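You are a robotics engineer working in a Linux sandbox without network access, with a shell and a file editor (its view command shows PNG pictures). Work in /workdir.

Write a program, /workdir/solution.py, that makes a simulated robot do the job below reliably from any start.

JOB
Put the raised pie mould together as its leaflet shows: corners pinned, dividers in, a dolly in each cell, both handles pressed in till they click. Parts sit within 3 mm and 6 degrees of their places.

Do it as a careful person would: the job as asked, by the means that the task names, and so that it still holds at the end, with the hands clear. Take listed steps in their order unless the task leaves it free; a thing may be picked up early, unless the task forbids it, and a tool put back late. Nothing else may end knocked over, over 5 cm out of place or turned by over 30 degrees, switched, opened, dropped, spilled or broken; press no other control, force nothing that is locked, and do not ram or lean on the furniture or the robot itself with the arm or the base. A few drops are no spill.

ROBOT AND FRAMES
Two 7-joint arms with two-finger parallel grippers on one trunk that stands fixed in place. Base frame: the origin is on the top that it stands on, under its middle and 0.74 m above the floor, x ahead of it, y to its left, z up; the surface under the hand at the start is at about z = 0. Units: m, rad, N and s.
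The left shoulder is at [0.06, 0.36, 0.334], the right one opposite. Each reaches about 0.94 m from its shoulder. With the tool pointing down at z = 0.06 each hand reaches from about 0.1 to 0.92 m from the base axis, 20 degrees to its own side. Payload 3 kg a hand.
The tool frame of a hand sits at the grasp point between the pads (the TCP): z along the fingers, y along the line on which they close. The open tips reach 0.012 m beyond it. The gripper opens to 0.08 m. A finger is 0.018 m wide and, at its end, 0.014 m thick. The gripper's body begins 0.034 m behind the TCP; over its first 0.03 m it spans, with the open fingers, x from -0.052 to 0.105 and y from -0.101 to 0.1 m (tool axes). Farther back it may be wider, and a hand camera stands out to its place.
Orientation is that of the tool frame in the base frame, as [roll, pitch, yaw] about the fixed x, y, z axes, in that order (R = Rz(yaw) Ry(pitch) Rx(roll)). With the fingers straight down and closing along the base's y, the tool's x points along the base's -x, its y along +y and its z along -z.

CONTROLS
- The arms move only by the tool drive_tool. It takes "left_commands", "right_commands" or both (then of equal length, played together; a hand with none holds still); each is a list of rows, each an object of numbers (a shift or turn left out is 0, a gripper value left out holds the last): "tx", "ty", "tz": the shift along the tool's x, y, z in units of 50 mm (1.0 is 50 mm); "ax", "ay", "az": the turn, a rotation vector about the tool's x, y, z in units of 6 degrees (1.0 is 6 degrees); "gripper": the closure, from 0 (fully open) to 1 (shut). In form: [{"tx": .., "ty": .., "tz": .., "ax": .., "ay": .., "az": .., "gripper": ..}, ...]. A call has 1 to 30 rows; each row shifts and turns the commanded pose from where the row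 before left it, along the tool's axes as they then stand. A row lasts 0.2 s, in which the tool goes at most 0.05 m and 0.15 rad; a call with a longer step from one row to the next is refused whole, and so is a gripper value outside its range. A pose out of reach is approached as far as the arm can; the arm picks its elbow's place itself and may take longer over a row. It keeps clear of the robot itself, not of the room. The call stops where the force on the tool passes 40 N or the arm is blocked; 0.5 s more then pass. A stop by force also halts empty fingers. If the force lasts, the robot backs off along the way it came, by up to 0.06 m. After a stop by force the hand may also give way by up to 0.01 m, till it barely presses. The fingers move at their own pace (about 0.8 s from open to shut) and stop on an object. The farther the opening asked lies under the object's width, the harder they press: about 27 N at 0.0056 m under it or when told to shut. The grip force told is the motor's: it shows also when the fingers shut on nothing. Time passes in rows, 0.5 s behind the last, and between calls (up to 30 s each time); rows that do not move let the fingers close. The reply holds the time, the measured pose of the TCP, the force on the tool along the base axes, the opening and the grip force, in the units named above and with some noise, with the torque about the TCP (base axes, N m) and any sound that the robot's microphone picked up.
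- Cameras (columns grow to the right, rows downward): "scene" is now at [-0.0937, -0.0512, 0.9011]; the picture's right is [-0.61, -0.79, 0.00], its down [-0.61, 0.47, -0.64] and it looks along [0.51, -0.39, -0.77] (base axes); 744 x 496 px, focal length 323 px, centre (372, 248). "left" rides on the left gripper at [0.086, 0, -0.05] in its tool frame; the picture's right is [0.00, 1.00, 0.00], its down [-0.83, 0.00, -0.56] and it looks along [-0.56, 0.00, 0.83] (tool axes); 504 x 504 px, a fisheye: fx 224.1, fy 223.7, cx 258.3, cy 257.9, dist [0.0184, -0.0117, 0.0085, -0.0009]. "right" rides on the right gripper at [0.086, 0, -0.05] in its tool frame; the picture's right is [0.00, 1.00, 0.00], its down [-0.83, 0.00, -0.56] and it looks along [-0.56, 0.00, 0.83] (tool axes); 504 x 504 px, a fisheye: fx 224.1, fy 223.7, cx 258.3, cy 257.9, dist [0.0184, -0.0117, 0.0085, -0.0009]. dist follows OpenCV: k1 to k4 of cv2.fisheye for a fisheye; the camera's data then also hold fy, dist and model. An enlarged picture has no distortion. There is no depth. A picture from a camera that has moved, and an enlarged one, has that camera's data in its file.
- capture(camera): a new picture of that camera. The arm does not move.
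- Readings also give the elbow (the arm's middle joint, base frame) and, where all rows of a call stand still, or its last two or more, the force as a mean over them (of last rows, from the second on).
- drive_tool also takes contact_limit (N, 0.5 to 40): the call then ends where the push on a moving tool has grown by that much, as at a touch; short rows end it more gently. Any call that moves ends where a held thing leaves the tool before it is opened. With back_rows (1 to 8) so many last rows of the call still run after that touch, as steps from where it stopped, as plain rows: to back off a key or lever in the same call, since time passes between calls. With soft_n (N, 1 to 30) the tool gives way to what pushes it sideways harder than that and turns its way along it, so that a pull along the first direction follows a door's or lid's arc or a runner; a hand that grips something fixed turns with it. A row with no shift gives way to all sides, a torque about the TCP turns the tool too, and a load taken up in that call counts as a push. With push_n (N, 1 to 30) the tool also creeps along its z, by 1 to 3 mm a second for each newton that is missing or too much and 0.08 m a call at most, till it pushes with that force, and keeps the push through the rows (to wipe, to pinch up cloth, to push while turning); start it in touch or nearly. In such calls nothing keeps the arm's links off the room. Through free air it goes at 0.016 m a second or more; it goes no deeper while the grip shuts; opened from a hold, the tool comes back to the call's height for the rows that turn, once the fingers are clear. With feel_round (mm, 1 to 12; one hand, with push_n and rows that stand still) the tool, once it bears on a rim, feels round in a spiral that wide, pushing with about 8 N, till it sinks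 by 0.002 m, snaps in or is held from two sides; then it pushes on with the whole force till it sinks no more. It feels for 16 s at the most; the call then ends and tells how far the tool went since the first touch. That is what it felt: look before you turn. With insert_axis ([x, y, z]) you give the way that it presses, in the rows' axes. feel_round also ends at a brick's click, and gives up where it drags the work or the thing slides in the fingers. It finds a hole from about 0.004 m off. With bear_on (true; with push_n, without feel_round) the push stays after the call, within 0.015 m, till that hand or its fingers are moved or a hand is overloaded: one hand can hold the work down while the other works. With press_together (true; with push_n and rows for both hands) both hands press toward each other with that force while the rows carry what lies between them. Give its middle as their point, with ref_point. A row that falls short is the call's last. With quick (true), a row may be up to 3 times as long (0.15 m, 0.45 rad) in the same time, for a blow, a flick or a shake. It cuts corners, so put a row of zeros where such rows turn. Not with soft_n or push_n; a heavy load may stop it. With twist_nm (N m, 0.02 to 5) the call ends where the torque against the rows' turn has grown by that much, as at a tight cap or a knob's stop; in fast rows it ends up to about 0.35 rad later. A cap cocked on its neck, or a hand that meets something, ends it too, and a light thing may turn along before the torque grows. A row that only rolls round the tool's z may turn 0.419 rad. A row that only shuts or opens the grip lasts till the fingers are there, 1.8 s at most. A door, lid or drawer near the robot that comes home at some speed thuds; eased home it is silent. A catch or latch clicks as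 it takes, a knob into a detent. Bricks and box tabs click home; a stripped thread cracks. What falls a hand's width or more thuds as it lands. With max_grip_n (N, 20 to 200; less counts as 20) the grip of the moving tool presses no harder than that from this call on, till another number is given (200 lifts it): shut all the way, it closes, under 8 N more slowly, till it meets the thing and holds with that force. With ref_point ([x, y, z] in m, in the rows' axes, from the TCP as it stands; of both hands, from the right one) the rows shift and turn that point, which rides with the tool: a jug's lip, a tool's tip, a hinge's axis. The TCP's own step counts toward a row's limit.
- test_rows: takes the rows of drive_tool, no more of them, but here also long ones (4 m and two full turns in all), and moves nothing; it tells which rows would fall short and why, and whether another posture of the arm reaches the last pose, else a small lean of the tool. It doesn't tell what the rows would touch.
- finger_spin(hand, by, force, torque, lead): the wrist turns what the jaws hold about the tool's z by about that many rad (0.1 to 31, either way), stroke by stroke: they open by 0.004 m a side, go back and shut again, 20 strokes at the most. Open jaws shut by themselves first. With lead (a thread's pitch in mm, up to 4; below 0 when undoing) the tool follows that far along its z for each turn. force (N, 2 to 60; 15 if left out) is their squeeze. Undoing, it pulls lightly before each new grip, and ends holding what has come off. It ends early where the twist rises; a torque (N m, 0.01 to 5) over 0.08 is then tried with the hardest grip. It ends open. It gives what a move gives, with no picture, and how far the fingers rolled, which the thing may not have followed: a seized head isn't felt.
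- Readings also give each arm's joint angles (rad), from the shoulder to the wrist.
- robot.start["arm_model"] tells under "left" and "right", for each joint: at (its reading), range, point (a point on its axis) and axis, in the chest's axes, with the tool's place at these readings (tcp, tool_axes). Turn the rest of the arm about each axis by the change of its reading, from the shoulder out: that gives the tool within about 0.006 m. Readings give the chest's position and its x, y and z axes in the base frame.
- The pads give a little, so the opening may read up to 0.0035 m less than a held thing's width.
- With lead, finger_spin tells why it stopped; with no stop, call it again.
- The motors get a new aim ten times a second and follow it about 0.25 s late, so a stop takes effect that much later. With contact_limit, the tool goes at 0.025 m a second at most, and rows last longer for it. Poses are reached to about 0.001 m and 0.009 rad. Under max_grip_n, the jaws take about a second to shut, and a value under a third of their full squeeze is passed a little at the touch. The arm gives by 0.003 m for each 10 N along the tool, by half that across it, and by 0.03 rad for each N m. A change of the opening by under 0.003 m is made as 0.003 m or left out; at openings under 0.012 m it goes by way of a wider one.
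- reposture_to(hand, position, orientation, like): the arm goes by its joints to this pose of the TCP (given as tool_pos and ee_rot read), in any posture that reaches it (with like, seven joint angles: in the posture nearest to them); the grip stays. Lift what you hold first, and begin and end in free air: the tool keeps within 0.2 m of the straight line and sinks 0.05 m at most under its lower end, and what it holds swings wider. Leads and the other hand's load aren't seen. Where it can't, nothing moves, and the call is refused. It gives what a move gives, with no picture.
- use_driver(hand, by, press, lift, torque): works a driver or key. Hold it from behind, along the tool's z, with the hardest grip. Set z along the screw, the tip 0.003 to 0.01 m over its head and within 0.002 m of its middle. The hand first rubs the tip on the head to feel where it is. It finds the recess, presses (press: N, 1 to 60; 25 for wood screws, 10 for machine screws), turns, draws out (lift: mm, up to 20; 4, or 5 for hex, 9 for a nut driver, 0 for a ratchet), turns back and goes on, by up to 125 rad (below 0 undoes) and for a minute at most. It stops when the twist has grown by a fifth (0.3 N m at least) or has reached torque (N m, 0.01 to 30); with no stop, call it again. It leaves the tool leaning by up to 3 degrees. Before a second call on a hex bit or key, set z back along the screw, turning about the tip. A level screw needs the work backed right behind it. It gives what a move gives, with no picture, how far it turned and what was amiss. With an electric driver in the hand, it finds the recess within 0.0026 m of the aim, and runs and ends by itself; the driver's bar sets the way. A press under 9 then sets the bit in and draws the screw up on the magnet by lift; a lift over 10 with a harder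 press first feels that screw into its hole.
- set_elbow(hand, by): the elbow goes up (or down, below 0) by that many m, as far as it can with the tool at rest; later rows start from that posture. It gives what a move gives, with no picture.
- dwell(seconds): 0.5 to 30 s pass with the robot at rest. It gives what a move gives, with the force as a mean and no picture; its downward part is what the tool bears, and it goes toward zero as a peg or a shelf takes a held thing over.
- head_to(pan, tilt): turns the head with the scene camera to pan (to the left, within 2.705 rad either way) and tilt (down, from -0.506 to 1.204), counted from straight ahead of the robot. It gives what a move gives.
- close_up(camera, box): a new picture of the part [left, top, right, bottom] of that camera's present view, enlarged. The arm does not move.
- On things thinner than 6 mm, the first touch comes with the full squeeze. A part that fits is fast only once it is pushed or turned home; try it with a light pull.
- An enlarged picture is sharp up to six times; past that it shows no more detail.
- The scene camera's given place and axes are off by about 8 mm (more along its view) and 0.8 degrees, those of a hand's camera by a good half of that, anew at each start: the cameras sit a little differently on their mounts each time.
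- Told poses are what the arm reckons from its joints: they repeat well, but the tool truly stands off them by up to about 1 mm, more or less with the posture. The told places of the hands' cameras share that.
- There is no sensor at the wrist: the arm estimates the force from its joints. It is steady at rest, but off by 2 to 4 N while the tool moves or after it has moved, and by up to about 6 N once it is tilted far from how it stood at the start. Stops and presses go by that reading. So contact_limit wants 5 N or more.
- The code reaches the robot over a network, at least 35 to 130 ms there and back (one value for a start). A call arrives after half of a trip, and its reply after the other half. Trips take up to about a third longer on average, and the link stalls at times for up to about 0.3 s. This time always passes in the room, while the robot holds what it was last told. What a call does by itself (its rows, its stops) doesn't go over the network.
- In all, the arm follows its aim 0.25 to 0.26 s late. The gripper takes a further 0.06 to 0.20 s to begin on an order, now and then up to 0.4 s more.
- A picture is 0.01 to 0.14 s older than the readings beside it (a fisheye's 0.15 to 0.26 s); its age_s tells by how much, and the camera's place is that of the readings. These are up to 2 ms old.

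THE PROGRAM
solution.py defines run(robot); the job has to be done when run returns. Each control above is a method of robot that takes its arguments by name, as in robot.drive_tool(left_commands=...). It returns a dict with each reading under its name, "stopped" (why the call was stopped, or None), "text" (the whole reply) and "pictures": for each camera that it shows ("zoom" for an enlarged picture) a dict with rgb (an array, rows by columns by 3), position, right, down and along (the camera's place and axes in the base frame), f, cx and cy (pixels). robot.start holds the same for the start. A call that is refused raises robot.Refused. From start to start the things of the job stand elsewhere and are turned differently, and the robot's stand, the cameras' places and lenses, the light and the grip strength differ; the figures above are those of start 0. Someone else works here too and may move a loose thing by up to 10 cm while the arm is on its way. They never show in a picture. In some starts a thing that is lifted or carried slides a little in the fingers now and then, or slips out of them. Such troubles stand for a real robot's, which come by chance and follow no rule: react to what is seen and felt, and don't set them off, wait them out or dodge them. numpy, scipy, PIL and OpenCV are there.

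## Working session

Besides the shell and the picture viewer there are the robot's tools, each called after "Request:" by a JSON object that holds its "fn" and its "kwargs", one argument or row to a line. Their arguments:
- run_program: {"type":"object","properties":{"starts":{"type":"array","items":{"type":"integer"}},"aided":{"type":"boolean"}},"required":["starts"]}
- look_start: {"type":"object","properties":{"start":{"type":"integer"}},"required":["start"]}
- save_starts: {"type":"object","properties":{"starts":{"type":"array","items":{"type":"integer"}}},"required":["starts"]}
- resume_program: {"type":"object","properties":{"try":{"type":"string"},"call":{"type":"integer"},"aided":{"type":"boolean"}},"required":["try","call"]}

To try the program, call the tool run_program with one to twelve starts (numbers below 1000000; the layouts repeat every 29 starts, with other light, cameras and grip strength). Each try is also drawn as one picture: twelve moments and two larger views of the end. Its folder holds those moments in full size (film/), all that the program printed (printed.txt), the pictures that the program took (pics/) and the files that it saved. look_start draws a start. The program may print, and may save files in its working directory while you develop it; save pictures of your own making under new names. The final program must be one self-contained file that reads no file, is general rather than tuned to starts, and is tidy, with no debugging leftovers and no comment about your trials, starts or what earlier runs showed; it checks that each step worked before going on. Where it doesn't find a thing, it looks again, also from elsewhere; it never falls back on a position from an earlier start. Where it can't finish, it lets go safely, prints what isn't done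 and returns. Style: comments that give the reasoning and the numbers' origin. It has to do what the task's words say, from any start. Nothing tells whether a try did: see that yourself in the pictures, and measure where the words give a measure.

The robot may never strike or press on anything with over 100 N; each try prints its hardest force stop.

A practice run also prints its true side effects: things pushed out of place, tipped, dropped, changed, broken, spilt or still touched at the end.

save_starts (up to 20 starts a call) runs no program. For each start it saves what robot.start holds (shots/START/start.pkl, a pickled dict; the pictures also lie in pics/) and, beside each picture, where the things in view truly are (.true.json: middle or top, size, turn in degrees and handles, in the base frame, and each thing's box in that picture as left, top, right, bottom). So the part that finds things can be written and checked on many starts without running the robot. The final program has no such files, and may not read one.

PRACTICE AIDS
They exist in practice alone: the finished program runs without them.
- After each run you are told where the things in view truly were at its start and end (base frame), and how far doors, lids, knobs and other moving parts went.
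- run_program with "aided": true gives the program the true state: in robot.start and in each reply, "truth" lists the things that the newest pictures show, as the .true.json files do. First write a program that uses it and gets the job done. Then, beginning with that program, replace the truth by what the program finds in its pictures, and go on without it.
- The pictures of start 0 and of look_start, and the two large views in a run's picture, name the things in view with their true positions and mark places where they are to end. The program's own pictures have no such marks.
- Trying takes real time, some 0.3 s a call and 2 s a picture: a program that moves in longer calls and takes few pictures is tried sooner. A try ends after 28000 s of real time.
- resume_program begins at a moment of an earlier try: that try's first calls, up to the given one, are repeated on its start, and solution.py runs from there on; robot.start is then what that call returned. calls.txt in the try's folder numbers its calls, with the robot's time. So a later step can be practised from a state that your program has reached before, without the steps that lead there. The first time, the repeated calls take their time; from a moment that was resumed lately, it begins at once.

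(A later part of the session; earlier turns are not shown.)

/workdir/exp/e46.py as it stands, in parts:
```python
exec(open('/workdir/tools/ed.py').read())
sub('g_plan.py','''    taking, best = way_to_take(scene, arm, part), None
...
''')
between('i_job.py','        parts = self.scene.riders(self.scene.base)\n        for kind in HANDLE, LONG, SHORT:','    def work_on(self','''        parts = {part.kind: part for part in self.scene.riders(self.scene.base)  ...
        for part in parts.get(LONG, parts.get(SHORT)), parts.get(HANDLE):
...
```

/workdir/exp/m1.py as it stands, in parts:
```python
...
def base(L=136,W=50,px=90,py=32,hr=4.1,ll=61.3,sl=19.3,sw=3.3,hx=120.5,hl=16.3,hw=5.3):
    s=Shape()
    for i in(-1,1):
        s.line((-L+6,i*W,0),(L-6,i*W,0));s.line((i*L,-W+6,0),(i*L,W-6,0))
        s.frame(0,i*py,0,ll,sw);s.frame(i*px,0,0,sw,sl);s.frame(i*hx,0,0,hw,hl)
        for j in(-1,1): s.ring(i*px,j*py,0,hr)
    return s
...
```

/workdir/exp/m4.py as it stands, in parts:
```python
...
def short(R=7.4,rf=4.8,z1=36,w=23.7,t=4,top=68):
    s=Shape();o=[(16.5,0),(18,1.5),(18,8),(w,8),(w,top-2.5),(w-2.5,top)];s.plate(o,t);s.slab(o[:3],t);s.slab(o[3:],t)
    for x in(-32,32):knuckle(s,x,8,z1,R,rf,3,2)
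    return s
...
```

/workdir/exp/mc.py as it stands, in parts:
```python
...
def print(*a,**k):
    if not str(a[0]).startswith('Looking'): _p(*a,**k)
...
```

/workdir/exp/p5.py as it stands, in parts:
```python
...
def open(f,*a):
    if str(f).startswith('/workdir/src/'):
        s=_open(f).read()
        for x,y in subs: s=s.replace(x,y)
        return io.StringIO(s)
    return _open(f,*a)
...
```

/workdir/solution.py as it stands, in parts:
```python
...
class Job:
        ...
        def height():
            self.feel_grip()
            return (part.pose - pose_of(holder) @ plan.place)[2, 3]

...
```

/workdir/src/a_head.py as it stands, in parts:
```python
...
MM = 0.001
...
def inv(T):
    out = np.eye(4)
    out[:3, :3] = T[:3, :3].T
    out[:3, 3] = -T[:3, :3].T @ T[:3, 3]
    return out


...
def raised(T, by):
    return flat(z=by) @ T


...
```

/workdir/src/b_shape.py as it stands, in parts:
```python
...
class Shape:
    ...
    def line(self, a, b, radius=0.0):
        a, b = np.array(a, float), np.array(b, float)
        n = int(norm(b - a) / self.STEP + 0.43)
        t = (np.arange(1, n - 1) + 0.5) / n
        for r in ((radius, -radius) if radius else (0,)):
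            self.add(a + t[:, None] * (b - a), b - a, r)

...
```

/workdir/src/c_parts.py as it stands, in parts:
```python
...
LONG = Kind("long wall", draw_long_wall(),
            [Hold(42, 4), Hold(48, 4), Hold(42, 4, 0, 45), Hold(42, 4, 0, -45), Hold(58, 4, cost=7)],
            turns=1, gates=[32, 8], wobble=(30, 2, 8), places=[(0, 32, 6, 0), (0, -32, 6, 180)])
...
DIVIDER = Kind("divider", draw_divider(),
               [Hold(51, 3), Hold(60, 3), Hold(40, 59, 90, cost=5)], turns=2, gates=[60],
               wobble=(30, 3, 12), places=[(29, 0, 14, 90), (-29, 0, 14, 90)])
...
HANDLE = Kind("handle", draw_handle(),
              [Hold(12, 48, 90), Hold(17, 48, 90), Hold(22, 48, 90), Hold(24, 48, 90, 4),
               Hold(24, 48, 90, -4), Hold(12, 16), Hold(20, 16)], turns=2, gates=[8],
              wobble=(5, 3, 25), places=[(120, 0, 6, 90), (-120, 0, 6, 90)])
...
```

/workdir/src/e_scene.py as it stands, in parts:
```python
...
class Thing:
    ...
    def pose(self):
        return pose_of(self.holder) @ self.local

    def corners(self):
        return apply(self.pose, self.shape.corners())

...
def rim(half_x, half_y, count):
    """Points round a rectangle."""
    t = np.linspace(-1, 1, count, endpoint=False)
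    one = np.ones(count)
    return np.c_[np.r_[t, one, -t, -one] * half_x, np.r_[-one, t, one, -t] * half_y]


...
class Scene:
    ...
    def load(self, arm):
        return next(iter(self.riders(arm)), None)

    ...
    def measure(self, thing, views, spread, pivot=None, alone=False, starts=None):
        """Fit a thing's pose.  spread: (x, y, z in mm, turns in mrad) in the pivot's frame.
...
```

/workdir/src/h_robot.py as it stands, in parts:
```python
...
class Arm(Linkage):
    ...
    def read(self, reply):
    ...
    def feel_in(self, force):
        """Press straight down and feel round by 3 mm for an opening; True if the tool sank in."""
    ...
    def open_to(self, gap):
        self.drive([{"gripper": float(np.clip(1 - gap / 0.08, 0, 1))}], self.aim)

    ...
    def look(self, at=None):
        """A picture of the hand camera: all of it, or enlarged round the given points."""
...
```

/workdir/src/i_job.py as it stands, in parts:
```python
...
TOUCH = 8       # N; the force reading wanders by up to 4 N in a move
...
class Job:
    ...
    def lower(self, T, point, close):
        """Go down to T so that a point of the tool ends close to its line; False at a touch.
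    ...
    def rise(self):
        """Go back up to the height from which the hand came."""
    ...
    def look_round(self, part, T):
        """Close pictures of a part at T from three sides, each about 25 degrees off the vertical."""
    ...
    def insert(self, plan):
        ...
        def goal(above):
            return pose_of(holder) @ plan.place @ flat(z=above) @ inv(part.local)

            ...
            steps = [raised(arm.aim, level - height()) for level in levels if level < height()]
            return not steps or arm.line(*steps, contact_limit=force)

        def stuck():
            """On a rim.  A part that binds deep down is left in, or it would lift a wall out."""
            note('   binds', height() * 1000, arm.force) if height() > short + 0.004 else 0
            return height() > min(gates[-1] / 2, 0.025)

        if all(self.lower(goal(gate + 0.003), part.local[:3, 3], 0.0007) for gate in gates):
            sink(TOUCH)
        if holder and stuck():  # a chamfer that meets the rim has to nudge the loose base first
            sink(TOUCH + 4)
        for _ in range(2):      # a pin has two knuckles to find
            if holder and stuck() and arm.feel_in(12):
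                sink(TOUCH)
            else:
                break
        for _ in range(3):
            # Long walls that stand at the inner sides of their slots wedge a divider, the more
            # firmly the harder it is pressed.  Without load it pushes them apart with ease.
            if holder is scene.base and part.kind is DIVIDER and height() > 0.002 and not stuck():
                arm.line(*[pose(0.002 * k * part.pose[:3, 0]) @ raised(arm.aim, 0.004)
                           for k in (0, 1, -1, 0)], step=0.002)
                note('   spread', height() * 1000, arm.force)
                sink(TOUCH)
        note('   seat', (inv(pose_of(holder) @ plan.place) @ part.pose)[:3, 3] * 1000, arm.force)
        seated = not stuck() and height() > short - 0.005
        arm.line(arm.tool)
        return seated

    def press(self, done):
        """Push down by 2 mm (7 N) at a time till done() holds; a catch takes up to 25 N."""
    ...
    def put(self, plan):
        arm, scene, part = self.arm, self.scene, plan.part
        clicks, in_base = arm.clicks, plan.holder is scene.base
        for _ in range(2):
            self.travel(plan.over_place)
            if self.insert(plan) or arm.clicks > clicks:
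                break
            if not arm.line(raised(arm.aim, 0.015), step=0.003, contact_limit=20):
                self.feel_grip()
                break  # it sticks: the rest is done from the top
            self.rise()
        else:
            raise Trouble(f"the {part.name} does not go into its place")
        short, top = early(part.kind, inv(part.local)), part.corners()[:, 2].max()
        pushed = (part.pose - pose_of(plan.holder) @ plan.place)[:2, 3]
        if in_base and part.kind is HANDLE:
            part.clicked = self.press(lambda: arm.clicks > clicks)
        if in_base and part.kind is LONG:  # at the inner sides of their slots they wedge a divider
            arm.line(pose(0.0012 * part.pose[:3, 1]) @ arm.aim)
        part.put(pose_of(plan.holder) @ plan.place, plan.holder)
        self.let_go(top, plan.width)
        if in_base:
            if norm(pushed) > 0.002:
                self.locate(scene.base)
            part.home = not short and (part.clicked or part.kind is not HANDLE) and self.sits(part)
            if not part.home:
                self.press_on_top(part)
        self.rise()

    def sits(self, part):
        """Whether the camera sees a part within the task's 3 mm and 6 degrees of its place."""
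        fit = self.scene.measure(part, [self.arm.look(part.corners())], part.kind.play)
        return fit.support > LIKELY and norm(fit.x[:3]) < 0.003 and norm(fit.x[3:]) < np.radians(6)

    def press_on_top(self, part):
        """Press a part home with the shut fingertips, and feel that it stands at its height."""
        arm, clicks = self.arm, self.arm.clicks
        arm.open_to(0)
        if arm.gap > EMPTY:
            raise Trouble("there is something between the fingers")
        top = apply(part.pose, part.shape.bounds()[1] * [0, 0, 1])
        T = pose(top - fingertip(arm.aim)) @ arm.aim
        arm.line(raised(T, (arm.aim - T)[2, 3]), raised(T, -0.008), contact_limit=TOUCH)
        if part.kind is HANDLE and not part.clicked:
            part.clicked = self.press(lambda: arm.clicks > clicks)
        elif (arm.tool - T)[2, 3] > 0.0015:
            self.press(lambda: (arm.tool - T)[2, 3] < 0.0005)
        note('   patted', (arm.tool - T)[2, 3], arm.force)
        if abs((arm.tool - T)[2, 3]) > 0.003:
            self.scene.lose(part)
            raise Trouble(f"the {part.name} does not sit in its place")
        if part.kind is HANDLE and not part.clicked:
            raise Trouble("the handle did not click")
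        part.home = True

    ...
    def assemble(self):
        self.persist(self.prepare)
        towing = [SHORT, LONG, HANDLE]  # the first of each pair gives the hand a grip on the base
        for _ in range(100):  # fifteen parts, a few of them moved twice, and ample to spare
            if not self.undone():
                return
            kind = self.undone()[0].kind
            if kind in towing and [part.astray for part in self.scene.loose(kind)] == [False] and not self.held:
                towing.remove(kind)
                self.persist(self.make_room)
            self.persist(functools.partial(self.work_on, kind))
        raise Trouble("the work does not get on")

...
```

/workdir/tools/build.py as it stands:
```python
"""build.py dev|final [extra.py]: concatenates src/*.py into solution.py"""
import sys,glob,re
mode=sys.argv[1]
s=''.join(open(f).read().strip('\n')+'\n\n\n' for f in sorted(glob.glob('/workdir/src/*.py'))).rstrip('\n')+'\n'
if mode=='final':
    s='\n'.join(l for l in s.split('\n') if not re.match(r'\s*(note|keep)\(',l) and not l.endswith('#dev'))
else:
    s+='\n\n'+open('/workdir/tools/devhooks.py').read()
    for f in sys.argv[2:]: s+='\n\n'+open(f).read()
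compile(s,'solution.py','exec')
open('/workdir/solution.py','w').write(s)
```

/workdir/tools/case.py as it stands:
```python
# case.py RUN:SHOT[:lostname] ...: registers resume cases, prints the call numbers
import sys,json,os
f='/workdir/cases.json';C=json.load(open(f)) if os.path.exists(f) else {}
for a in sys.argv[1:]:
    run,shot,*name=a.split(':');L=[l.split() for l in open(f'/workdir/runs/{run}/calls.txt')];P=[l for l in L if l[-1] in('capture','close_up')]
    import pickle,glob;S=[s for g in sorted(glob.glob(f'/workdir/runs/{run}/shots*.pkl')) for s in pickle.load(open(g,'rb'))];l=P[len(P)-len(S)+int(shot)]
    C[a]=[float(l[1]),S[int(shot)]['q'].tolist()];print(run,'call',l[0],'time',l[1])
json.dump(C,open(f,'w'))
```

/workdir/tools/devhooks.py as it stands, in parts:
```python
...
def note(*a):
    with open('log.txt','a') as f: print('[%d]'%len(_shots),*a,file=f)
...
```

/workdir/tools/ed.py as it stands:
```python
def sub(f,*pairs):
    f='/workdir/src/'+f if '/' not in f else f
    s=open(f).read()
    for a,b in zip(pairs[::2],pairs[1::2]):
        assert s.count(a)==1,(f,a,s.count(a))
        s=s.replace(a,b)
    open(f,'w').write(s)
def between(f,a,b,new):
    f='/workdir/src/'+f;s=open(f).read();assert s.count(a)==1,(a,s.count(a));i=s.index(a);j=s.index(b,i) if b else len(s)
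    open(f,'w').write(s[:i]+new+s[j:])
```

```bash
cd /workdir; cat > /tmp/e.py <<'E'
exec(open('/workdir/tools/ed.py').read())
sub('i_job.py','''            part.home = not short and (part.clicked or part.kind is not HANDLE) and self.sits(part)
''','''            due = not short and (part.clicked or part.kind is not HANDLE)
            part.home = due and self.sits(part, [arm.look(part.corners())])
''','''    def sits(self, part):''','''    def sits(self, part, views):''',
'''        fit = self.scene.measure(part, [self.arm.look(part.corners())], part.kind.play)
''','''        fit = self.scene.measure(part, views, part.kind.play)
''','''        if part.kind is HANDLE and not part.clicked:
            part.clicked = self.press(lambda: arm.clicks > clicks)
        elif (arm.tool - T)[2, 3] > 0.0015:
            self.press(lambda: (arm.tool - T)[2, 3] < 0.0005)
        note('   patted', (arm.tool - T)[2, 3], arm.force)
        if abs((arm.tool - T)[2, 3]) > 0.003:
''','''        stiff = part.kind is not HANDLE and (arm.tool - T)[2, 3] > 0.0015
        if stiff:
            self.press(lambda: (arm.tool - T)[2, 3] < 0.0005)
        elif part.kind is HANDLE and not part.clicked:
            part.clicked = self.press(lambda: arm.clicks > clicks)
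        note('   patted', (arm.tool - T)[2, 3], arm.force)
        down = abs((arm.tool - T)[2, 3]) < 0.003
        if down and stiff and part.kind is DIVIDER:  # under load it may jump out of its grooves
            self.rise()
            down = self.sits(part, self.look_round(part, part.pose) or [arm.look()])
        if not down:
''')
E
python /tmp/e.py; python tools/case.py 050_start185:54; cat exp/x9.py; cat tools/resume.py | head -50
```

```text
050_start185 call 231 time 417.6
_un=Job.undone
def _undone(self):
    if 'n0' not in _state: _state['n0']=len(_un(self))
    u=_un(self)
    return [] if len(u)<_state['n0'] and not any(t.astray or t.lost for t in self.scene.things) else u
Job.undone=_undone
Job.withdraw=lambda s:None
import json
_init=Job.__init__
def _restored(job,robot):
    if robot.start['time']<1: return _init(job,robot)
    C=json.load(open('/workdir/cases.json'));key=min(C,key=lambda k:abs(C[k][0]-robot.start['time'])*.001+norm(np.array(C[k][1])-robot.start['right_joint angles']))
    run,shot,*name=key.split(':');S=[s for f in sorted(__import__('glob').glob(f'/workdir/runs/{run}/shots*.pkl')) for s in pickle.load(open(f,'rb'))];s=S[int(shot)];note('CASE',key,robot.start['time'],C[key][0])
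    for c in ('right','left'): robot.start.setdefault('pictures',{}).update(robot.capture(camera=c)['pictures'])
    _init(job,robot);sc=job.scene;job.arm.mount=s['mount'];job.arm.calibrated=True
    job.unseen=[] if any(n=='tray' for n,T,h in s['things']) else [(Thing('tray',TRAY),[])]
    sc.side,sc.back,sc.left=s['room'];KD={k.name:k for k in ORDER};H=dict(base=sc.base,rack=sc.rack,block=sc.block,tray=Thing('tray',TRAY),right=job.arm,left=job.arm.other)
    for n,T,h in s['things']:
        t=H.get(n) or Thing(n,KD[n].shape if n in KD else LEAFLET,kind=KD.get(n));t.put(T,None);sc.things.append(t)
    for t,(n,T,h) in zip(sc.things,s['things']):
        if h: t.put(T,H[h]);t.home=t.clicked=h=='base'
        if h in('left','right'): t.taken=t.local;t.width=H[h].gap
    for t,f in zip(sc.things,s.get('flags',[])): t.lost,t.astray,t.home=f
    if name: sc.lose(max((t for t in sc.things if t.name==name[0] and not t.holder),key=lambda t:t.pose[2,3]))
    for x in S[:8]:
        if x['data'].get('model')=='fisheye' and abs(x['tool'][2,3]-.34)<.01 and x['gap']<.05 and not x['things']:
            sc.first_views.append(View({**x['data'],'rgb':cv2.imdecode(x['png'],1)},x['camera']));_shots.append(x)
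Job.__init__=_restored
```

```bash
cd /workdir; python tools/build.py dev tools/resume.py exp/x9.py; sed -i 's/part.kind is DIVIDER and height() > 0.002/part.kind is DIVIDER and height() > 0.2/' solution.py; grep -c "height() > 0.2" solution.py
```

```text
1
```

Request:
{"fn": "resume_program", "kwargs": {
  "try": "050_start185",
  "call": 231
}}

```text
start 185: the program ran to its end; ended at 464 s after 31 calls; force stops 0; side effects: none; picture: runs/051_start185/film.png
truly, at the start (base frame, m): mould base middle [0.289, -0.246, 0.007], turned -8.0 degrees; long mould wall middle [0.381, -0.005, 0.044], turned -81.0 degrees; short mould wall middle [0.313, 0.04, 0.044], turned -81.0 degrees; copper divider middle [0.254, 0.031, 0.048], turned -81.0 degrees; long mould wall middle [0.44, 0.005, 0.044], turned -81.0 degrees; short mould wall middle [0.331, -0.07, 0.044], turned -81.0 degrees; copper divider middle [0.272, -0.08, 0.048], turned -81.0 degrees; corner pin middle [0.334, -0.545, 0.048], turned -82.0 degrees; corner pin middle [0.339, -0.588, 0.048], turned -82.0 degrees; corner pin middle [0.38, -0.538, 0.048], turned -82.0 degrees; corner pin middle [0.385, -0.581, 0.048], turned -82.0 degrees; pie dolly middle [0.214, -0.535, 0.045], turned -5.0 degrees; pie dolly middle [0.334, -0.375, 0.045], turned 173.0 degrees; pie dolly middle [0.445, -0.449, 0.045], turned -99.0 degrees; mould handle middle [0.287, -0.532, 0.043], turned 8.0 degrees; mould handle middle [0.298, -0.613, 0.043], turned 8.0 degrees
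truly, at the end (base frame, m): mould base middle [0.358, -0.254, 0.007], turned -8.0 degrees; long mould wall middle [0.354, -0.285, 0.04], turned 172.0 degrees; short mould wall middle [0.447, -0.266, 0.04], turned -98.0 degrees; copper divider middle [0.386, -0.258, 0.053], turned -98.0 degrees; long mould wall middle [0.362, -0.222, 0.04], turned -8.0 degrees; short mould wall middle [0.269, -0.241, 0.04], turned -98.0 degrees; copper divider middle [0.272, -0.08, 0.048], turned -81.0 degrees; corner pin middle [0.443, -0.298, 0.049], turned -52.0 degrees; corner pin middle [0.264, -0.273, 0.049], turned -97.0 degrees; corner pin middle [0.452, -0.234, 0.049], turned -53.0 degrees; corner pin middle [0.273, -0.21, 0.049], turned -75.0 degrees; pie dolly middle [0.214, -0.535, 0.045], turned -5.0 degrees; pie dolly middle [0.334, -0.375, 0.045], turned 173.0 degrees; pie dolly middle [0.445, -0.449, 0.045], turned -99.0 degrees; mould handle middle [0.287, -0.532, 0.043], turned 8.0 degrees; mould handle middle [0.298, -0.613, 0.043], turned 8.0 degrees
The mould is together: every part is in its place and both handles have clicked.
```

```bash
cd /workdir; grep -v route runs/051_start185/log.txt | tail -22 | cut -c1-150;  python tools/build.py dev tools/resume.py exp/x9.py
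```

```text
[7]    fit tray  [1.1 0.8 0.2 0.4 0.  3. ] sup 0.84 0.86 n 177
[7]    fit block  [-0.7  1.1 -0.4 -0.2  0.   6.5] sup 0.73 0.73 n 252
[7]    fit dolly  [  0.8   0.8  -0.4  -0.1   0.  -17.1] sup 0.67 0.68 n 153
[7]    fit dolly  [ 1.   1.3 -0.5 -0.   0.1 25.6] sup 0.61 0.63 n 136
[7]    fit dolly  [ 1.1  0.4 -0.3 -0.1  0.1 -5. ] sup 0.60 0.61 n 129
[7] MOVE divider base [0.029 0.   ] cost 1.3 lean 0.20 [ 1.4 -0.  -0.2  2.5 -0.2  0.9 -0.5] [ 0.8 -0.4 -0.4  2.8 -0.5  0.9 -0.7] t 425.8
[8]    fit rack  [ 0.6 -2.4  0.2 -1.8 -2.   0.1] sup 0.78 0.78 n 903
[9]    fit divider  [-0.8  0.2  0.5 -1.7 -1.1  1.9] sup 0.72 0.79 n 307
[9]       miss [0.2 0.3 0.6] lag [-0.4 -0.4] [-4. -5.  4.] [-0.5  0.1  1.4]
[9]    gap 0.003 [ 0.1  0.3 -0.3]
[10]    fit divider held [ 0.4  0.4 -0.5  3.7 -0.3  2.1] sup 0.71 0.78 n 343
[10]    fit divider held [ 0.8  0.4 -0.7  3.6  3.3  2.3] sup 0.64 0.70 n 342
[10]    fit divider held [ 0.2  0.5 -0.3  2.2 -1.4  1.3] sup 0.66 0.72 n 343
[11]    fit base  [ 1.1 -1.3  0.4 -6.7 -1.1  0.8] sup 0.74 0.74 n 1435
[12]    fit divider held [ 0.5  0.6 -0.4 -3.1 -1.  -8.3] sup 0.69 0.75 n 257
[12]    fit divider held [ 1.4  0.6 -1.   4.3  0.4  4.6] sup 0.56 0.63 n 323
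[12]    fit divider held [  0.7   0.6  -0.6  -5.    2.2 -12.2] sup 0.68 0.74 n 254
[12]    fit base alone [-0.1  0.1  0.1 -0.   0.  -1.3] sup 0.84 0.85 n 622
[12]       miss [ 0.3 -0.5 -0.4] lag [-0.4  0.2] [ 0. -2. -2.] [-1.   0.6  0. ]
[12]    seat [-1.152 -0.559 -0.012] [-0.8  0.9  1.6]
[13]    fit divider  [-0.1  0.8  0.2 14.3 -0.2 -3.3] sup 0.71 0.72 n 199
[13] cpu 7.922384017
```

Request:
{"fn": "resume_program", "kwargs": {
  "try": "050_start185",
  "call": 231
}}

```text
start 185: the program ran to its end; ended at 464 s after 31 calls; force stops 0; side effects: none; picture: runs/052_start185/film.png
truly, at the start (base frame, m): mould base middle [0.289, -0.246, 0.007], turned -8.0 degrees; long mould wall middle [0.381, -0.005, 0.044], turned -81.0 degrees; short mould wall middle [0.313, 0.04, 0.044], turned -81.0 degrees; copper divider middle [0.254, 0.031, 0.048], turned -81.0 degrees; long mould wall middle [0.44, 0.005, 0.044], turned -81.0 degrees; short mould wall middle [0.331, -0.07, 0.044], turned -81.0 degrees; copper divider middle [0.272, -0.08, 0.048], turned -81.0 degrees; corner pin middle [0.334, -0.545, 0.048], turned -82.0 degrees; corner pin middle [0.339, -0.588, 0.048], turned -82.0 degrees; corner pin middle [0.38, -0.538, 0.048], turned -82.0 degrees; corner pin middle [0.385, -0.581, 0.048], turned -82.0 degrees; pie dolly middle [0.214, -0.535, 0.045], turned -5.0 degrees; pie dolly middle [0.334, -0.375, 0.045], turned 173.0 degrees; pie dolly middle [0.445, -0.449, 0.045], turned -99.0 degrees; mould handle middle [0.287, -0.532, 0.043], turned 8.0 degrees; mould handle middle [0.298, -0.613, 0.043], turned 8.0 degrees
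truly, at the end (base frame, m): mould base middle [0.358, -0.254, 0.007], turned -8.0 degrees; long mould wall middle [0.354, -0.285, 0.04], turned 172.0 degrees; short mould wall middle [0.447, -0.266, 0.04], turned -98.0 degrees; copper divider middle [0.386, -0.258, 0.053], turned -98.0 degrees; long mould wall middle [0.362, -0.222, 0.04], turned -8.0 degrees; short mould wall middle [0.269, -0.241, 0.04], turned -98.0 degrees; copper divider middle [0.272, -0.08, 0.048], turned -81.0 degrees; corner pin middle [0.443, -0.298, 0.049], turned -52.0 degrees; corner pin middle [0.264, -0.273, 0.049], turned -97.0 degrees; corner pin middle [0.452, -0.234, 0.049], turned -53.0 degrees; corner pin middle [0.273, -0.21, 0.049], turned -75.0 degrees; pie dolly middle [0.214, -0.535, 0.045], turned -5.0 degrees; pie dolly middle [0.334, -0.375, 0.045], turned 173.0 degrees; pie dolly middle [0.445, -0.449, 0.045], turned -99.0 degrees; mould handle middle [0.287, -0.532, 0.043], turned 8.0 degrees; mould handle middle [0.298, -0.613, 0.043], turned 8.0 degrees
The mould is together: every part is in its place and both handles have clicked.
```

```bash
cd /workdir; grep -v route runs/052_start185/log.txt | tail -16 | cut -c1-150
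```

```text
[8]    fit rack  [ 0.8 -1.9  0.4 -2.  -1.5 -3. ] sup 0.78 0.78 n 909
[9]    fit divider  [-1.6  0.  -0.5 -0.5 -0.3 -0.3] sup 0.70 0.71 n 301
[9]       miss [-0.1 -0.1 -0.4] lag [ 0.3 -0.5] [ 2. -1. -2.] [-0.7 -0.4  1.5]
[9]    gap 0.003 [-0.6  0.1  0.2]
[10]    fit divider held [-0.8  0.4 -0.1 -0.  -1.1  3.1] sup 0.59 0.65 n 345
[10]    fit divider held [-0.7  0.4 -0.2 -0.1 -1.1  3.2] sup 0.64 0.70 n 345
[10]    fit divider held [-0.8  0.4 -0.2  0.1 -1.8  3.4] sup 0.61 0.67 n 344
[11]    fit base  [ 1.5 -0.8  0.4 -7.3 -2.   2.4] sup 0.73 0.73 n 1403
[12]    fit divider held [-0.   0.   0.2 -4.5  2.1 -6.7] sup 0.68 0.75 n 259
[12]    fit divider held [ 0.1  0.   0.1 -4.4  2.6 -7. ] sup 0.64 0.70 n 258
[12]    fit divider held [  0.1  -0.    0.2  -6.7   2.5 -11.1] sup 0.65 0.72 n 254
[12]    fit base alone [ 0.1  0.1  0.2 -0.1 -0.4 -1.3] sup 0.86 0.86 n 624
[12]       miss [-0.2 -0.  -0.1] lag [-0.2 -0. ] [-3.  2.  2.] [-1.3 -0.5  0. ]
[12]    seat [-0.606 -0.109 -0.98 ] [0.2 0.2 1.6]
[13]    fit divider  [-0.1 -0.9 -0.2 -4.4 -0.3  8.7] sup 0.71 0.71 n 203
[13] cpu 7.903801647
```

```bash
cd /workdir; python tools/case.py 050_start185:58; sed -n 240,256p runs/050_start185/calls.txt; cat > exp/z5.py <<'E'
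def run(robot):
    job=Job(robot); arm,scene=job.arm,job.scene; part=job.held
    T=scene.base.pose@DIVIDER.places[0]
    height=lambda:(part.pose-T)[2,3]
    def sink(force):
        steps=[raised(arm.aim,l-height()) for l in np.array([4,2,0,-2,-4,-8])*MM if l<height()]
        return arm.line(*steps,contact_limit=force)
    print('start',height(),arm.force)
    for _ in range(3):
        if height()>0.002:
            arm.line(*[pose(0.002 * k * part.pose[:3, 0]) @ raised(arm.aim, 0.004) for k in (0, 1, -1, 0)], step=0.002)
            print('spread',height(),arm.force)
            sink(TOUCH)
            print('sunk',height(),arm.force)
    arm.line(arm.tool); arm.open_to(0.012); arm.line(raised(arm.aim,0.06))
E
python tools/build.py dev tools/resume.py exp/z5.py; tail -30 tools/devhooks.py
```

```text
050_start185 call 244 time 437.2
240 430.9 s close_up
241 432.8 s close_up
242 435.4 s drive_tool
243 437.0 s drive_tool
244 437.2 s close_up
245 440.2 s drive_tool
246 443.3 s drive_tool
247 444.1 s drive_tool
248 445.8 s drive_tool
249 447.7 s drive_tool
250 447.8 s close_up
251 449.1 s drive_tool
252 451.1 s drive_tool
253 451.9 s drive_tool
254 452.8 s drive_tool
255 453.6 s drive_tool
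256 454.5 s drive_tool
import pickle,time,traceback
np.set_printoptions(precision=3,suppress=True,linewidth=250)
_log=[];_shots=[];_state={}
def note(*a):
    with open('log.txt','a') as f: print('[%d]'%len(_shots),*a,file=f)
def keep(arm,view):
    sc=_state.get('scene')
    _shots.append(dict(data={k:v for k,v in view.data.items() if k!='rgb'},png=cv2.imencode('.png',view.rgb)[1],camera=view.camera,mount=arm.mount,told_mount=arm.told_mount,gap=arm.gap,q=arm.q,tool=arm.tool,
        flags=[(t.lost,t.astray,t.home) for t in sc.things] if sc else [],lq=arm.other.q,hand=arm.name,things=[(t.name,t.pose,t.holder.name if t.holder else None) for t in sc.things] if sc else [],room=(sc.side,getattr(sc,'back',None),getattr(sc,'left',None)) if sc else None))
def hook(*a): pass
def save():
    for k in range(0,min(len(_shots),360),60): pickle.dump(_shots[k:k+60],open('shots%s.pkl'%(k//60 or ''),'wb'))
if 'run' in globals():
    _run=run
    def run(robot):
        t=time.process_time()
        try: _run(robot)
        except Exception: print(traceback.format_exc()[-150:]);note(traceback.format_exc())
        note('cpu',time.process_time()-t);save()
if 'Arm' in globals():
    _call=Arm.call
    def _logged(self,control,aim,**k):
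        q0,t0,c0=self.q,_state.get('time',0),time.process_time()
        try: return _call(self,control,aim,**k)
        finally:
            if 'like' in k:
                with open('moves.txt','a') as f: print(len(_shots),self.name,'%.2f %.2f %.2f'%(t0,_state['time']-t0,c0-_state.get('cpu',0)),*np.r_[q0,k['like'],self.q].round(3),file=f)
            _state['cpu']=time.process_time()
    Arm.call=_logged
```

Request:
{"fn": "resume_program", "kwargs": {
  "try": "050_start185",
  "call": 246
}}

```text
start 185: the program ran to its end; ended at 459 s after 11 calls; force stops 0; side effects: none; picture: runs/053_start185/film.png
truly, at the start (base frame, m): mould base middle [0.289, -0.246, 0.007], turned -8.0 degrees; long mould wall middle [0.381, -0.005, 0.044], turned -81.0 degrees; short mould wall middle [0.313, 0.04, 0.044], turned -81.0 degrees; copper divider middle [0.254, 0.031, 0.048], turned -81.0 degrees; long mould wall middle [0.44, 0.005, 0.044], turned -81.0 degrees; short mould wall middle [0.331, -0.07, 0.044], turned -81.0 degrees; copper divider middle [0.272, -0.08, 0.048], turned -81.0 degrees; corner pin middle [0.334, -0.545, 0.048], turned -82.0 degrees; corner pin middle [0.339, -0.588, 0.048], turned -82.0 degrees; corner pin middle [0.38, -0.538, 0.048], turned -82.0 degrees; corner pin middle [0.385, -0.581, 0.048], turned -82.0 degrees; pie dolly middle [0.214, -0.535, 0.045], turned -5.0 degrees; pie dolly middle [0.334, -0.375, 0.045], turned 173.0 degrees; pie dolly middle [0.445, -0.449, 0.045], turned -99.0 degrees; mould handle middle [0.287, -0.532, 0.043], turned 8.0 degrees; mould handle middle [0.298, -0.613, 0.043], turned 8.0 degrees
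truly, at the end (base frame, m): mould base middle [0.357, -0.254, 0.007], turned -8.0 degrees; long mould wall middle [0.353, -0.287, 0.04], turned 172.0 degrees; short mould wall middle [0.446, -0.266, 0.04], turned -98.0 degrees; copper divider middle [0.387, -0.26, 0.064], turned -98.0 degrees; long mould wall middle [0.362, -0.22, 0.04], turned -8.0 degrees; short mould wall middle [0.268, -0.241, 0.04], turned -97.0 degrees; copper divider middle [0.272, -0.08, 0.048], turned -81.0 degrees; corner pin middle [0.442, -0.299, 0.049], turned -57.0 degrees; corner pin middle [0.264, -0.274, 0.049], turned -91.0 degrees; corner pin middle [0.451, -0.233, 0.049], turned -52.0 degrees; corner pin middle [0.272, -0.208, 0.049], turned -76.0 degrees; pie dolly middle [0.214, -0.535, 0.045], turned -5.0 degrees; pie dolly middle [0.334, -0.375, 0.045], turned 173.0 degrees; pie dolly middle [0.445, -0.449, 0.045], turned -99.0 degrees; mould handle middle [0.287, -0.532, 0.043], turned 8.0 degrees; mould handle middle [0.298, -0.613, 0.043], turned 8.0 degrees
start 0.06929248971308943 [ 0.1  1.4 -3.3]
spread 0.07529248971308944 [-1.1  0.2 -0.7]
sunk 0.06959522375934653 [-0.7  0.9 -4.7]
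spread 0.07539248971308943 [-0.3  0.1 -0.6]
sunk 0.06979503207056584 [-0.2 -0.3 -4.7]
spread 0.07479248971308944 [-1.6 -0.4  0.2]
sunk 0.06899465954886741 [-1.1  0.4 -4.2]
```

```bash
cd /workdir; cat > exp/z5.py <<'E'
def run(robot):
    job=Job(robot); arm,scene=job.arm,job.scene; part=job.held
    T=scene.base.pose@DIVIDER.places[0]
    part.put(raised(part.pose,-0.059),arm)
    height=lambda:(part.pose-T)[2,3]
    def sink(force):
        steps=[raised(arm.aim,l-height()) for l in np.array([4,2,0,-2,-4,-8])*MM if l<height()]
        return arm.line(*steps,contact_limit=force)
    print('start',height(),arm.force)
    bound=arm.aim
    for k in (1,-1,2,-2):
        if height()>0.002:
            arm.line(raised(arm.aim,0.008),pose(0.0011 * k * scene.base.pose[:3, 0]) @ raised(bound, 0.015), step=0.004)
            print('aside',k,(inv(scene.base.pose)@part.pose)[:3,3]*1000,arm.force)
            sink(TOUCH)
            print('sunk',(inv(scene.base.pose)@part.pose)[:3,3]*1000,arm.force)
    arm.line(arm.tool); arm.open_to(0.012); arm.line(raised(arm.aim,0.06))
E
python tools/build.py dev tools/resume.py exp/z5.py
```

```text
(no output)
```

Request:
{"fn": "resume_program", "kwargs": {
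  "try": "050_start185",
  "call": 246
}}

```text
start 185: the program ran to its end; ended at 455 s after 9 calls; force stops 0; side effects: none; picture: runs/054_start185/film.png
truly, at the start (base frame, m): mould base middle [0.289, -0.246, 0.007], turned -8.0 degrees; long mould wall middle [0.381, -0.005, 0.044], turned -81.0 degrees; short mould wall middle [0.313, 0.04, 0.044], turned -81.0 degrees; copper divider middle [0.254, 0.031, 0.048], turned -81.0 degrees; long mould wall middle [0.44, 0.005, 0.044], turned -81.0 degrees; short mould wall middle [0.331, -0.07, 0.044], turned -81.0 degrees; copper divider middle [0.272, -0.08, 0.048], turned -81.0 degrees; corner pin middle [0.334, -0.545, 0.048], turned -82.0 degrees; corner pin middle [0.339, -0.588, 0.048], turned -82.0 degrees; corner pin middle [0.38, -0.538, 0.048], turned -82.0 degrees; corner pin middle [0.385, -0.581, 0.048], turned -82.0 degrees; pie dolly middle [0.214, -0.535, 0.045], turned -5.0 degrees; pie dolly middle [0.334, -0.375, 0.045], turned 173.0 degrees; pie dolly middle [0.445, -0.449, 0.045], turned -99.0 degrees; mould handle middle [0.287, -0.532, 0.043], turned 8.0 degrees; mould handle middle [0.298, -0.613, 0.043], turned 8.0 degrees
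truly, at the end (base frame, m): mould base middle [0.358, -0.254, 0.007], turned -8.0 degrees; long mould wall middle [0.354, -0.286, 0.04], turned 172.0 degrees; short mould wall middle [0.447, -0.267, 0.04], turned -98.0 degrees; copper divider middle [0.387, -0.259, 0.053], turned -98.0 degrees; long mould wall middle [0.363, -0.222, 0.04], turned -8.0 degrees; short mould wall middle [0.269, -0.241, 0.04], turned -97.0 degrees; copper divider middle [0.272, -0.08, 0.048], turned -81.0 degrees; corner pin middle [0.443, -0.298, 0.049], turned -53.0 degrees; corner pin middle [0.265, -0.273, 0.049], turned -92.0 degrees; corner pin middle [0.452, -0.235, 0.049], turned -52.0 degrees; corner pin middle [0.273, -0.21, 0.049], turned -76.0 degrees; pie dolly middle [0.214, -0.535, 0.045], turned -5.0 degrees; pie dolly middle [0.334, -0.375, 0.045], turned 173.0 degrees; pie dolly middle [0.445, -0.449, 0.045], turned -99.0 degrees; mould handle middle [0.287, -0.532, 0.043], turned 8.0 degrees; mould handle middle [0.298, -0.613, 0.043], turned 8.0 degrees
start 0.010292489713089431 [ 0.1  1.4 -3.3]
aside 1 [29.278  0.168 40.794] [-2.1  0.7 -1. ]
sunk [28.976  0.879 24.302] [-1.1  1.3 -4.6]
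aside -1 [28.799  1.154 41.304] [-0.7  0.1 -0.1]
sunk [28.796  1.133 13.3  ] [-2.3  0.3  0.5]
```

```bash
cd /workdir; sed -i 's/for k in (1,-1,2,-2)/for k in (2,-2,3,-3)/; s/0.0011 \* k/0.001 * k/' exp/z5.py; python tools/build.py dev tools/resume.py exp/z5.py
```

```text
(no output)
```

Request:
{"fn": "resume_program", "kwargs": {
  "try": "050_start185",
  "call": 246
}}

```text
start 185: the program ran to its end; ended at 461 s after 13 calls; force stops 0; side effects: none; picture: runs/055_start185/film.png
truly, at the start (base frame, m): mould base middle [0.289, -0.246, 0.007], turned -8.0 degrees; long mould wall middle [0.381, -0.005, 0.044], turned -81.0 degrees; short mould wall middle [0.313, 0.04, 0.044], turned -81.0 degrees; copper divider middle [0.254, 0.031, 0.048], turned -81.0 degrees; long mould wall middle [0.44, 0.005, 0.044], turned -81.0 degrees; short mould wall middle [0.331, -0.07, 0.044], turned -81.0 degrees; copper divider middle [0.272, -0.08, 0.048], turned -81.0 degrees; corner pin middle [0.334, -0.545, 0.048], turned -82.0 degrees; corner pin middle [0.339, -0.588, 0.048], turned -82.0 degrees; corner pin middle [0.38, -0.538, 0.048], turned -82.0 degrees; corner pin middle [0.385, -0.581, 0.048], turned -82.0 degrees; pie dolly middle [0.214, -0.535, 0.045], turned -5.0 degrees; pie dolly middle [0.334, -0.375, 0.045], turned 173.0 degrees; pie dolly middle [0.445, -0.449, 0.045], turned -99.0 degrees; mould handle middle [0.287, -0.532, 0.043], turned 8.0 degrees; mould handle middle [0.298, -0.613, 0.043], turned 8.0 degrees
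truly, at the end (base frame, m): mould base middle [0.358, -0.255, 0.007], turned -8.0 degrees; long mould wall middle [0.354, -0.287, 0.04], turned 172.0 degrees; short mould wall middle [0.447, -0.267, 0.04], turned -98.0 degrees; copper divider middle [0.387, -0.259, 0.053], turned -98.0 degrees; long mould wall middle [0.363, -0.221, 0.04], turned -8.0 degrees; short mould wall middle [0.269, -0.242, 0.04], turned -97.0 degrees; copper divider middle [0.272, -0.08, 0.048], turned -81.0 degrees; corner pin middle [0.443, -0.299, 0.049], turned -55.0 degrees; corner pin middle [0.265, -0.273, 0.049], turned -89.0 degrees; corner pin middle [0.452, -0.234, 0.049], turned -53.0 degrees; corner pin middle [0.273, -0.209, 0.049], turned -76.0 degrees; pie dolly middle [0.214, -0.535, 0.045], turned -5.0 degrees; pie dolly middle [0.334, -0.375, 0.045], turned 173.0 degrees; pie dolly middle [0.445, -0.449, 0.045], turned -99.0 degrees; mould handle middle [0.287, -0.532, 0.043], turned 8.0 degrees; mould handle middle [0.298, -0.613, 0.043], turned 8.0 degrees
start 0.010292489713089431 [ 0.1  1.4 -3.3]
aside 2 [29.431  0.499 39.996] [-2.9  1.4 -1.3]
sunk [29.243  0.903 24.999] [-3.4  1.   0. ]
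aside -2 [28.735  0.594 39.996] [-1.1 -0.2  0. ]
sunk [28.383  0.501 23.495] [-0.4  2.2 -5.3]
aside 3 [29.648  0.663 40.497] [-5.1  0.4 -0.8]
sunk [29.367  0.397 26.392] [-5.6 -0.6 -1.4]
aside -3 [27.969  1.195 39.913] [-0.1  0.6 -0.6]
sunk [28.19   1.875 13.216] [-0.3  0.8  0.5]
```

```bash
cd /workdir; for r in 050_start185 045_start158 049_start180 039_start136; do grep -n -B30 -A3 "binds" runs/$r/log.txt | awk '/MOVE divider/{f=1} /MOVE (dolly|handle|long|short|pin)/{f=0} f&&/binds|seat/' | cut -c1-100 | head -8; echo; done
```

```text
289:[59]    binds 10.318194962691178 [ 0.1  1.4 -3.3]
290:[59]    binds 10.318194962691178 [ 0.1  1.4 -3.3]
291-[59]    seat [-0.629  0.252 10.322] [ 0.1  1.4 -3.3]
292:[59]    binds 10.318194962691178 [ 0.1  1.4 -3.3]
321:[65]    binds 7.682801283236776 [ 0.   1.6 -3.7]
322:[65]    binds 7.682801283236776 [ 0.   1.6 -3.7]
323-[65]    seat [ 0.335 -0.175  7.683] [ 0.   1.6 -3.7]
324:[65]    binds 7.682801283236776 [ 0.   1.6 -3.7]

314:[65]    binds 10.076475573554227 [ 0.1 -2.3 -2.4]
315:[65]    binds 10.076475573554227 [ 0.1 -2.3 -2.4]
316-[65]    seat [-0.039 -0.211 10.078] [ 0.1 -2.3 -2.4]
317:[65]    binds 10.076475573554227 [ 0.1 -2.3 -2.4]
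385-[83]    seat [-0.392 -0.056  0.361] [-1.6 -0.2  0.3]

682:[114]    binds 6.994871480147403 [ 0.1 -1.  -2. ]
683:[114]    binds 6.994871480147403 [ 0.1 -1.  -2. ]
684-[114]    seat [ 0.142 -0.252  6.995] [ 0.1 -1.  -2. ]
685:[114]    binds 6.994871480147403 [ 0.1 -1.  -2. ]

667:[111]    binds 11.567297138479214 [ 0.2  0.  -6.4]
668:[111]    binds 11.567297138479214 [ 0.2  0.  -6.4]
669-[111]    seat [ 0.084  0.301 11.566] [ 0.2  0.  -6.4]
670:[111]    binds 11.567297138479214 [ 0.2  0.  -6.4]
```

```bash
cd /workdir; cat > exp/z6.py <<'E'
def run(robot):
    job=Job(robot); arm,scene=job.arm,job.scene; part=job.held
    T=scene.base.pose@DIVIDER.places[0]
    part.put(raised(part.pose,-0.059),arm)
    height=lambda:(part.pose-T)[2,3]
    def sink(force):
        steps=[raised(arm.aim,l-height()) for l in np.array([4,2,0,-2,-4,-8])*MM if l<height()]
        return arm.line(*steps,contact_limit=force)
    print('start',height(),arm.force)
    sink(12);print('sunk',(inv(scene.base.pose)@part.pose)[:3,3]*1000,arm.force)
    for k in (1,2):
        if height()>0.002:
            r=arm.feel_in(12)
            print('felt',r,(inv(scene.base.pose)@part.pose)[:3,3]*1000,arm.force,arm.stop[:100])
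            sink(TOUCH)
            print('sunk',(inv(scene.base.pose)@part.pose)[:3,3]*1000,arm.force)
    if height()>0.002:
        print(arm.line(raised(arm.aim, 0.015), step=0.003, contact_limit=20),arm.force); arm.line(raised(arm.aim,0.06)); return
    arm.line(arm.tool); arm.open_to(0.012); arm.line(raised(arm.aim,0.06))
E
python tools/build.py dev tools/resume.py exp/z6.py
```

```text
(no output)
```

Request:
{"fn": "resume_program", "kwargs": {
  "try": "050_start185",
  "call": 246
}}

```text
start 185: the program ran to its end; ended at 476 s after 10 calls; force stops 0; side effects: mould divider is still touched; picture: runs/056_start185/film.png
truly, at the start (base frame, m): mould base middle [0.289, -0.246, 0.007], turned -8.0 degrees; long mould wall middle [0.381, -0.005, 0.044], turned -81.0 degrees; short mould wall middle [0.313, 0.04, 0.044], turned -81.0 degrees; copper divider middle [0.254, 0.031, 0.048], turned -81.0 degrees; long mould wall middle [0.44, 0.005, 0.044], turned -81.0 degrees; short mould wall middle [0.331, -0.07, 0.044], turned -81.0 degrees; copper divider middle [0.272, -0.08, 0.048], turned -81.0 degrees; corner pin middle [0.334, -0.545, 0.048], turned -82.0 degrees; corner pin middle [0.339, -0.588, 0.048], turned -82.0 degrees; corner pin middle [0.38, -0.538, 0.048], turned -82.0 degrees; corner pin middle [0.385, -0.581, 0.048], turned -82.0 degrees; pie dolly middle [0.214, -0.535, 0.045], turned -5.0 degrees; pie dolly middle [0.334, -0.375, 0.045], turned 173.0 degrees; pie dolly middle [0.445, -0.449, 0.045], turned -99.0 degrees; mould handle middle [0.287, -0.532, 0.043], turned 8.0 degrees; mould handle middle [0.298, -0.613, 0.043], turned 8.0 degrees
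truly, at the end (base frame, m): mould base middle [0.361, -0.253, 0.007], turned -5.0 degrees; long mould wall middle [0.358, -0.284, 0.04], turned 175.0 degrees; short mould wall middle [0.451, -0.261, 0.04], turned -95.0 degrees; copper divider middle [0.388, -0.256, 0.135], turned -96.0 degrees; long mould wall middle [0.364, -0.221, 0.04], turned -5.0 degrees; short mould wall middle [0.272, -0.244, 0.04], turned -95.0 degrees; copper divider middle [0.272, -0.08, 0.048], turned -81.0 degrees; corner pin middle [0.448, -0.292, 0.049], turned -58.0 degrees; corner pin middle [0.269, -0.276, 0.049], turned -84.0 degrees; corner pin middle [0.454, -0.229, 0.049], turned -52.0 degrees; corner pin middle [0.274, -0.213, 0.049], turned -73.0 degrees; pie dolly middle [0.214, -0.535, 0.045], turned -5.0 degrees; pie dolly middle [0.334, -0.375, 0.045], turned 173.0 degrees; pie dolly middle [0.445, -0.449, 0.045], turned -99.0 degrees; mould handle middle [0.287, -0.532, 0.043], turned 8.0 degrees; mould handle middle [0.298, -0.613, 0.043], turned 8.0 degrees
start 0.010292489713089431 [ 0.1  1.4 -3.3]
sunk [29.069  0.826 24.097] [-1.8  1.1  0.7]
felt True [28.817  4.739 20.725] [-0.4  0.7  1.1] stopped in row 2 (right hand): the force on the tool changed by as much as was asked; the commanded 
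sunk [28.716  5.036 20.729] [-0.3  1.2  1.6]
felt False [30.003  6.066 20.333] [-1.2  1.1  1. ] stopped in row 2 (right hand): it sank and bears again, or is held from two sides; the commanded pos
sunk [29.992  6.102 20.333] [-2.   1.5  0.9]
True [ 2.9  0.5 -0.3]
```

```bash
cd /workdir; cat > /tmp/e.py <<'E'
exec(open('/workdir/tools/ed.py').read())
between('i_job.py','''        for _ in range(3):
            # Long walls that stand''',"        note('   seat', ",'''        clear = raised(arm.aim, 0.015)
        for aside in 3, -3, 1.5, -1.5:  # mm; against a rib the soft arm makes a third of that
            if jammed() and not stuck():
                arm.line(clear, pose(aside * MM * part.pose[:3, 1]) @ clear, step=0.005)
                sink(TOUCH)
                note('   ASIDE', aside, height() * 1000, arm.force)
''')
sub('i_job.py','''        seated = not stuck() and height() > short - 0.005
''','''        seated = not (stuck() or jammed()) and height() > short - 0.005
''','''        if all(self.lower(goal(gate''','''        def jammed():
            """A divider that misses a groove rides down on the rib, and ends 7 to 12 mm short."""
            dividing = holder is scene.base and part.kind is DIVIDER
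            return dividing and height() > 0.004 and self.failures < 2  # in the end it is pressed

        if all(self.lower(goal(gate''',
'''            """On a rim.  A part that binds deep down is left in, or it would lift a wall out."""
''','''            """On a rim.  A part that only binds deep down is pressed home from the top."""
''','''# at the inner sides of their slots they wedge a divider''','''# to the outer side of its slot: room for the dividers''',
'range(100):  # fifteen','range(70):  # fifteen')
E
python /tmp/e.py; grep -n "in_base and part.kind is LONG" -A2 src/i_job.py
```

```text
533:        if in_base and part.kind is LONG:  # to the outer side of its slot: room for the dividers
534-            arm.line(pose(0.0012 * part.pose[:3, 1]) @ arm.aim)
535-        part.put(pose_of(plan.holder) @ plan.place, plan.holder)
```

```bash
cd /workdir; cat > /tmp/e.py <<'E'
exec(open('/workdir/tools/ed.py').read())
sub('i_job.py','''        if in_base and part.kind is LONG:  # to the outer side of its slot: room for the dividers
            arm.line(pose(0.0012 * part.pose[:3, 1]) @ arm.aim)
''','')
E
python /tmp/e.py; python tools/case.py 050_start192:152;  python tools/build.py dev tools/resume.py exp/x9.py; cat exp/mc.py
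```

```text
050_start192 call 1814 time 4701.4
__name__='x';exec(open('/workdir/exp/p4.py').read())
_state={"time":0}
def layout(seed):
    G=np.random.default_rng(seed);sc=true_scene(seed%29);D=[t for t in sc.things if t.kind is DOLLY];sc.left+=.02
    for d in D: d.lost=True
    for t,least in (sc.block,.29),(sc.base,.19),(sc.rack,.25):
        for _ in range(200):
            T=t.pose@flat(*G.normal(0,.025,2),0,G.normal(0,.12))
            if floor_room(sc,t,[T])[0]>.02 and apart(T,FOOT)>least: t.put(T,None);break
    for d in D:
        while 1:
            T=flat(G.uniform(.05,.6),G.uniform(sc.side,-.1),0,G.uniform(-PI,PI))
            if floor_room(sc,d,[T])[0]>.016 and apart(T,FOOT)>.14: d.put(T,None);d.lost=False;break
    return sc
class Mock(Job):
    def __init__(s,sc):
        s.scene=sc;s.arm,s.left=Linkage('right'),Linkage('left');s.arm.other,s.left.other=s.left,s.arm;s.failures=0;s.troubles=Trouble,;s.o=''
        s.at(s.left,REST);s.at(s.arm,np.array([0,-.3,0,2.4,0,1.4,0]))
    def at(s,a,q): a.q=q;a.pose=a.tool=a.chain(q)[8]
    def prepare(s): pass
    def get_clear(s): s.o+=' !'
    def see_hold(s,p): pass
    def survey(s):
        s.at(s.arm,np.array([0,-.3,0,2.2,0,1.4,0]))
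        for t in s.scene.things:
            if t.lost or t.astray and not t.holder: s.scene.settle(t,t.pose)
    def hold(s,a,plan):
        p=plan.part;s.at(a,plan.over_part);p.put(a.pose@inv(plan.grip),a);p.width=plan.width;p.astray=plan.pinch
    def take(s,plan): s.hold(s.arm,plan);s.o+=' pick%.0f'%plan.cost*plan.pinch
    def put(s,plan):
        p=plan.part;s.at(s.arm,plan.over_place);p.put(pose_of(plan.holder)@plan.place,plan.holder);p.home=plan.holder is s.scene.base
        s.o+=' %s%.0f'%(p.name[:2] if p.home else 'R',plan.cost) if plan.cost>9 or not p.home else ''
    def tow(s,plan): s.scene.base.put(plan.place,None);s.o+=' tow'
    def nudge(s,part):
        part.nudges+=1
        if part.nudges>4: raise Trouble('nudges')
        thing,over,a,b=plan_nudge(s.scene,s.arm,part);way=(b-a)[:3,3];s.o+=' nudge-'+thing.name
        thing.put(list(itertools.islice(pushed(Room(s.scene,s.arm,0,without=thing),thing,a,.002*unit(way)),round(norm(way)/.002)+1))[-1][1],None);s.survey()
    def pass_over(s,part):
        g=part.holder;q,plan=plan_pass(s.scene,g,part);s.o+=' pass'
        if not plan: raise Trouble('no pass')
        s.hold(g.other,plan);s.at(g,REST)
    def lay_down(s,part): raise Trouble('lay down')
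_p=print
def print(*a,**k):
    if not str(a[0]).startswith('Looking'): _p(*a,**k)
if len(sys.argv)>2:
  for seed in range(*map(int,sys.argv[1:])):
    sc=layout(seed);j=Mock(sc);t=time.time()
    try: j.assemble()
    except Trouble as e: p=j.undone()[0];j.o+=' FAIL %s %s side %.2f base %s %.0f'%(e,p.pose[:2,3],sc.side,sc.base.pose[:2,3],np.degrees(yaw_of(sc.base.pose)))
    print(seed,j.o,'%.0fs'%(time.time()-t),flush=True)
```

```bash
cd /workdir; cat tools/case.py; sed -n 628,640p runs/050_start192/calls.txt
```

```text
# case.py RUN:SHOT[:lostname] ...: registers resume cases, prints the call numbers
import sys,json,os
f='/workdir/cases.json';C=json.load(open(f)) if os.path.exists(f) else {}
for a in sys.argv[1:]:
    run,shot,*name=a.split(':');L=[l.split() for l in open(f'/workdir/runs/{run}/calls.txt')];P=[l for l in L if l[-1] in('capture','close_up')]
    import pickle,glob;S=[s for g in sorted(glob.glob(f'/workdir/runs/{run}/shots*.pkl')) for s in pickle.load(open(g,'rb'))];l=P[len(P)-len(S)+int(shot)]
    C[a]=[float(l[1]),S[int(shot)]['q'].tolist()];print(run,'call',l[0],'time',l[1])
json.dump(C,open(f,'w'))
628 1298.8 s reposture_to
629 1299.0 s capture
630 1300.6 s reposture_to
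631 1300.7 s capture
632 1303.2 s reposture_to
633 1303.4 s capture
634 1307.0 s reposture_to
635 1307.1 s capture
636 1317.6 s close_up
637 1347.8 s close_up
638 1357.3 s reposture_to
639 1358.6 s drive_tool
640 1362.7 s reposture_to
```

```bash
cd /workdir; python - <<'E'
import json,pickle,glob
C=json.load(open('cases.json')); del C['050_start192:152']
S=pickle.load(open('runs/050_start192/shots2.pkl','rb'))
C['050_start192:159']=[1317.6,S[39]['q'].tolist()]
json.dump(C,open('cases.json','w'))
E
OMP_NUM_THREADS=1 nohup nice python exp/mc.py 0 116 > /tmp/mc0.txt 2>&1 &
```

```text
(no output)
```

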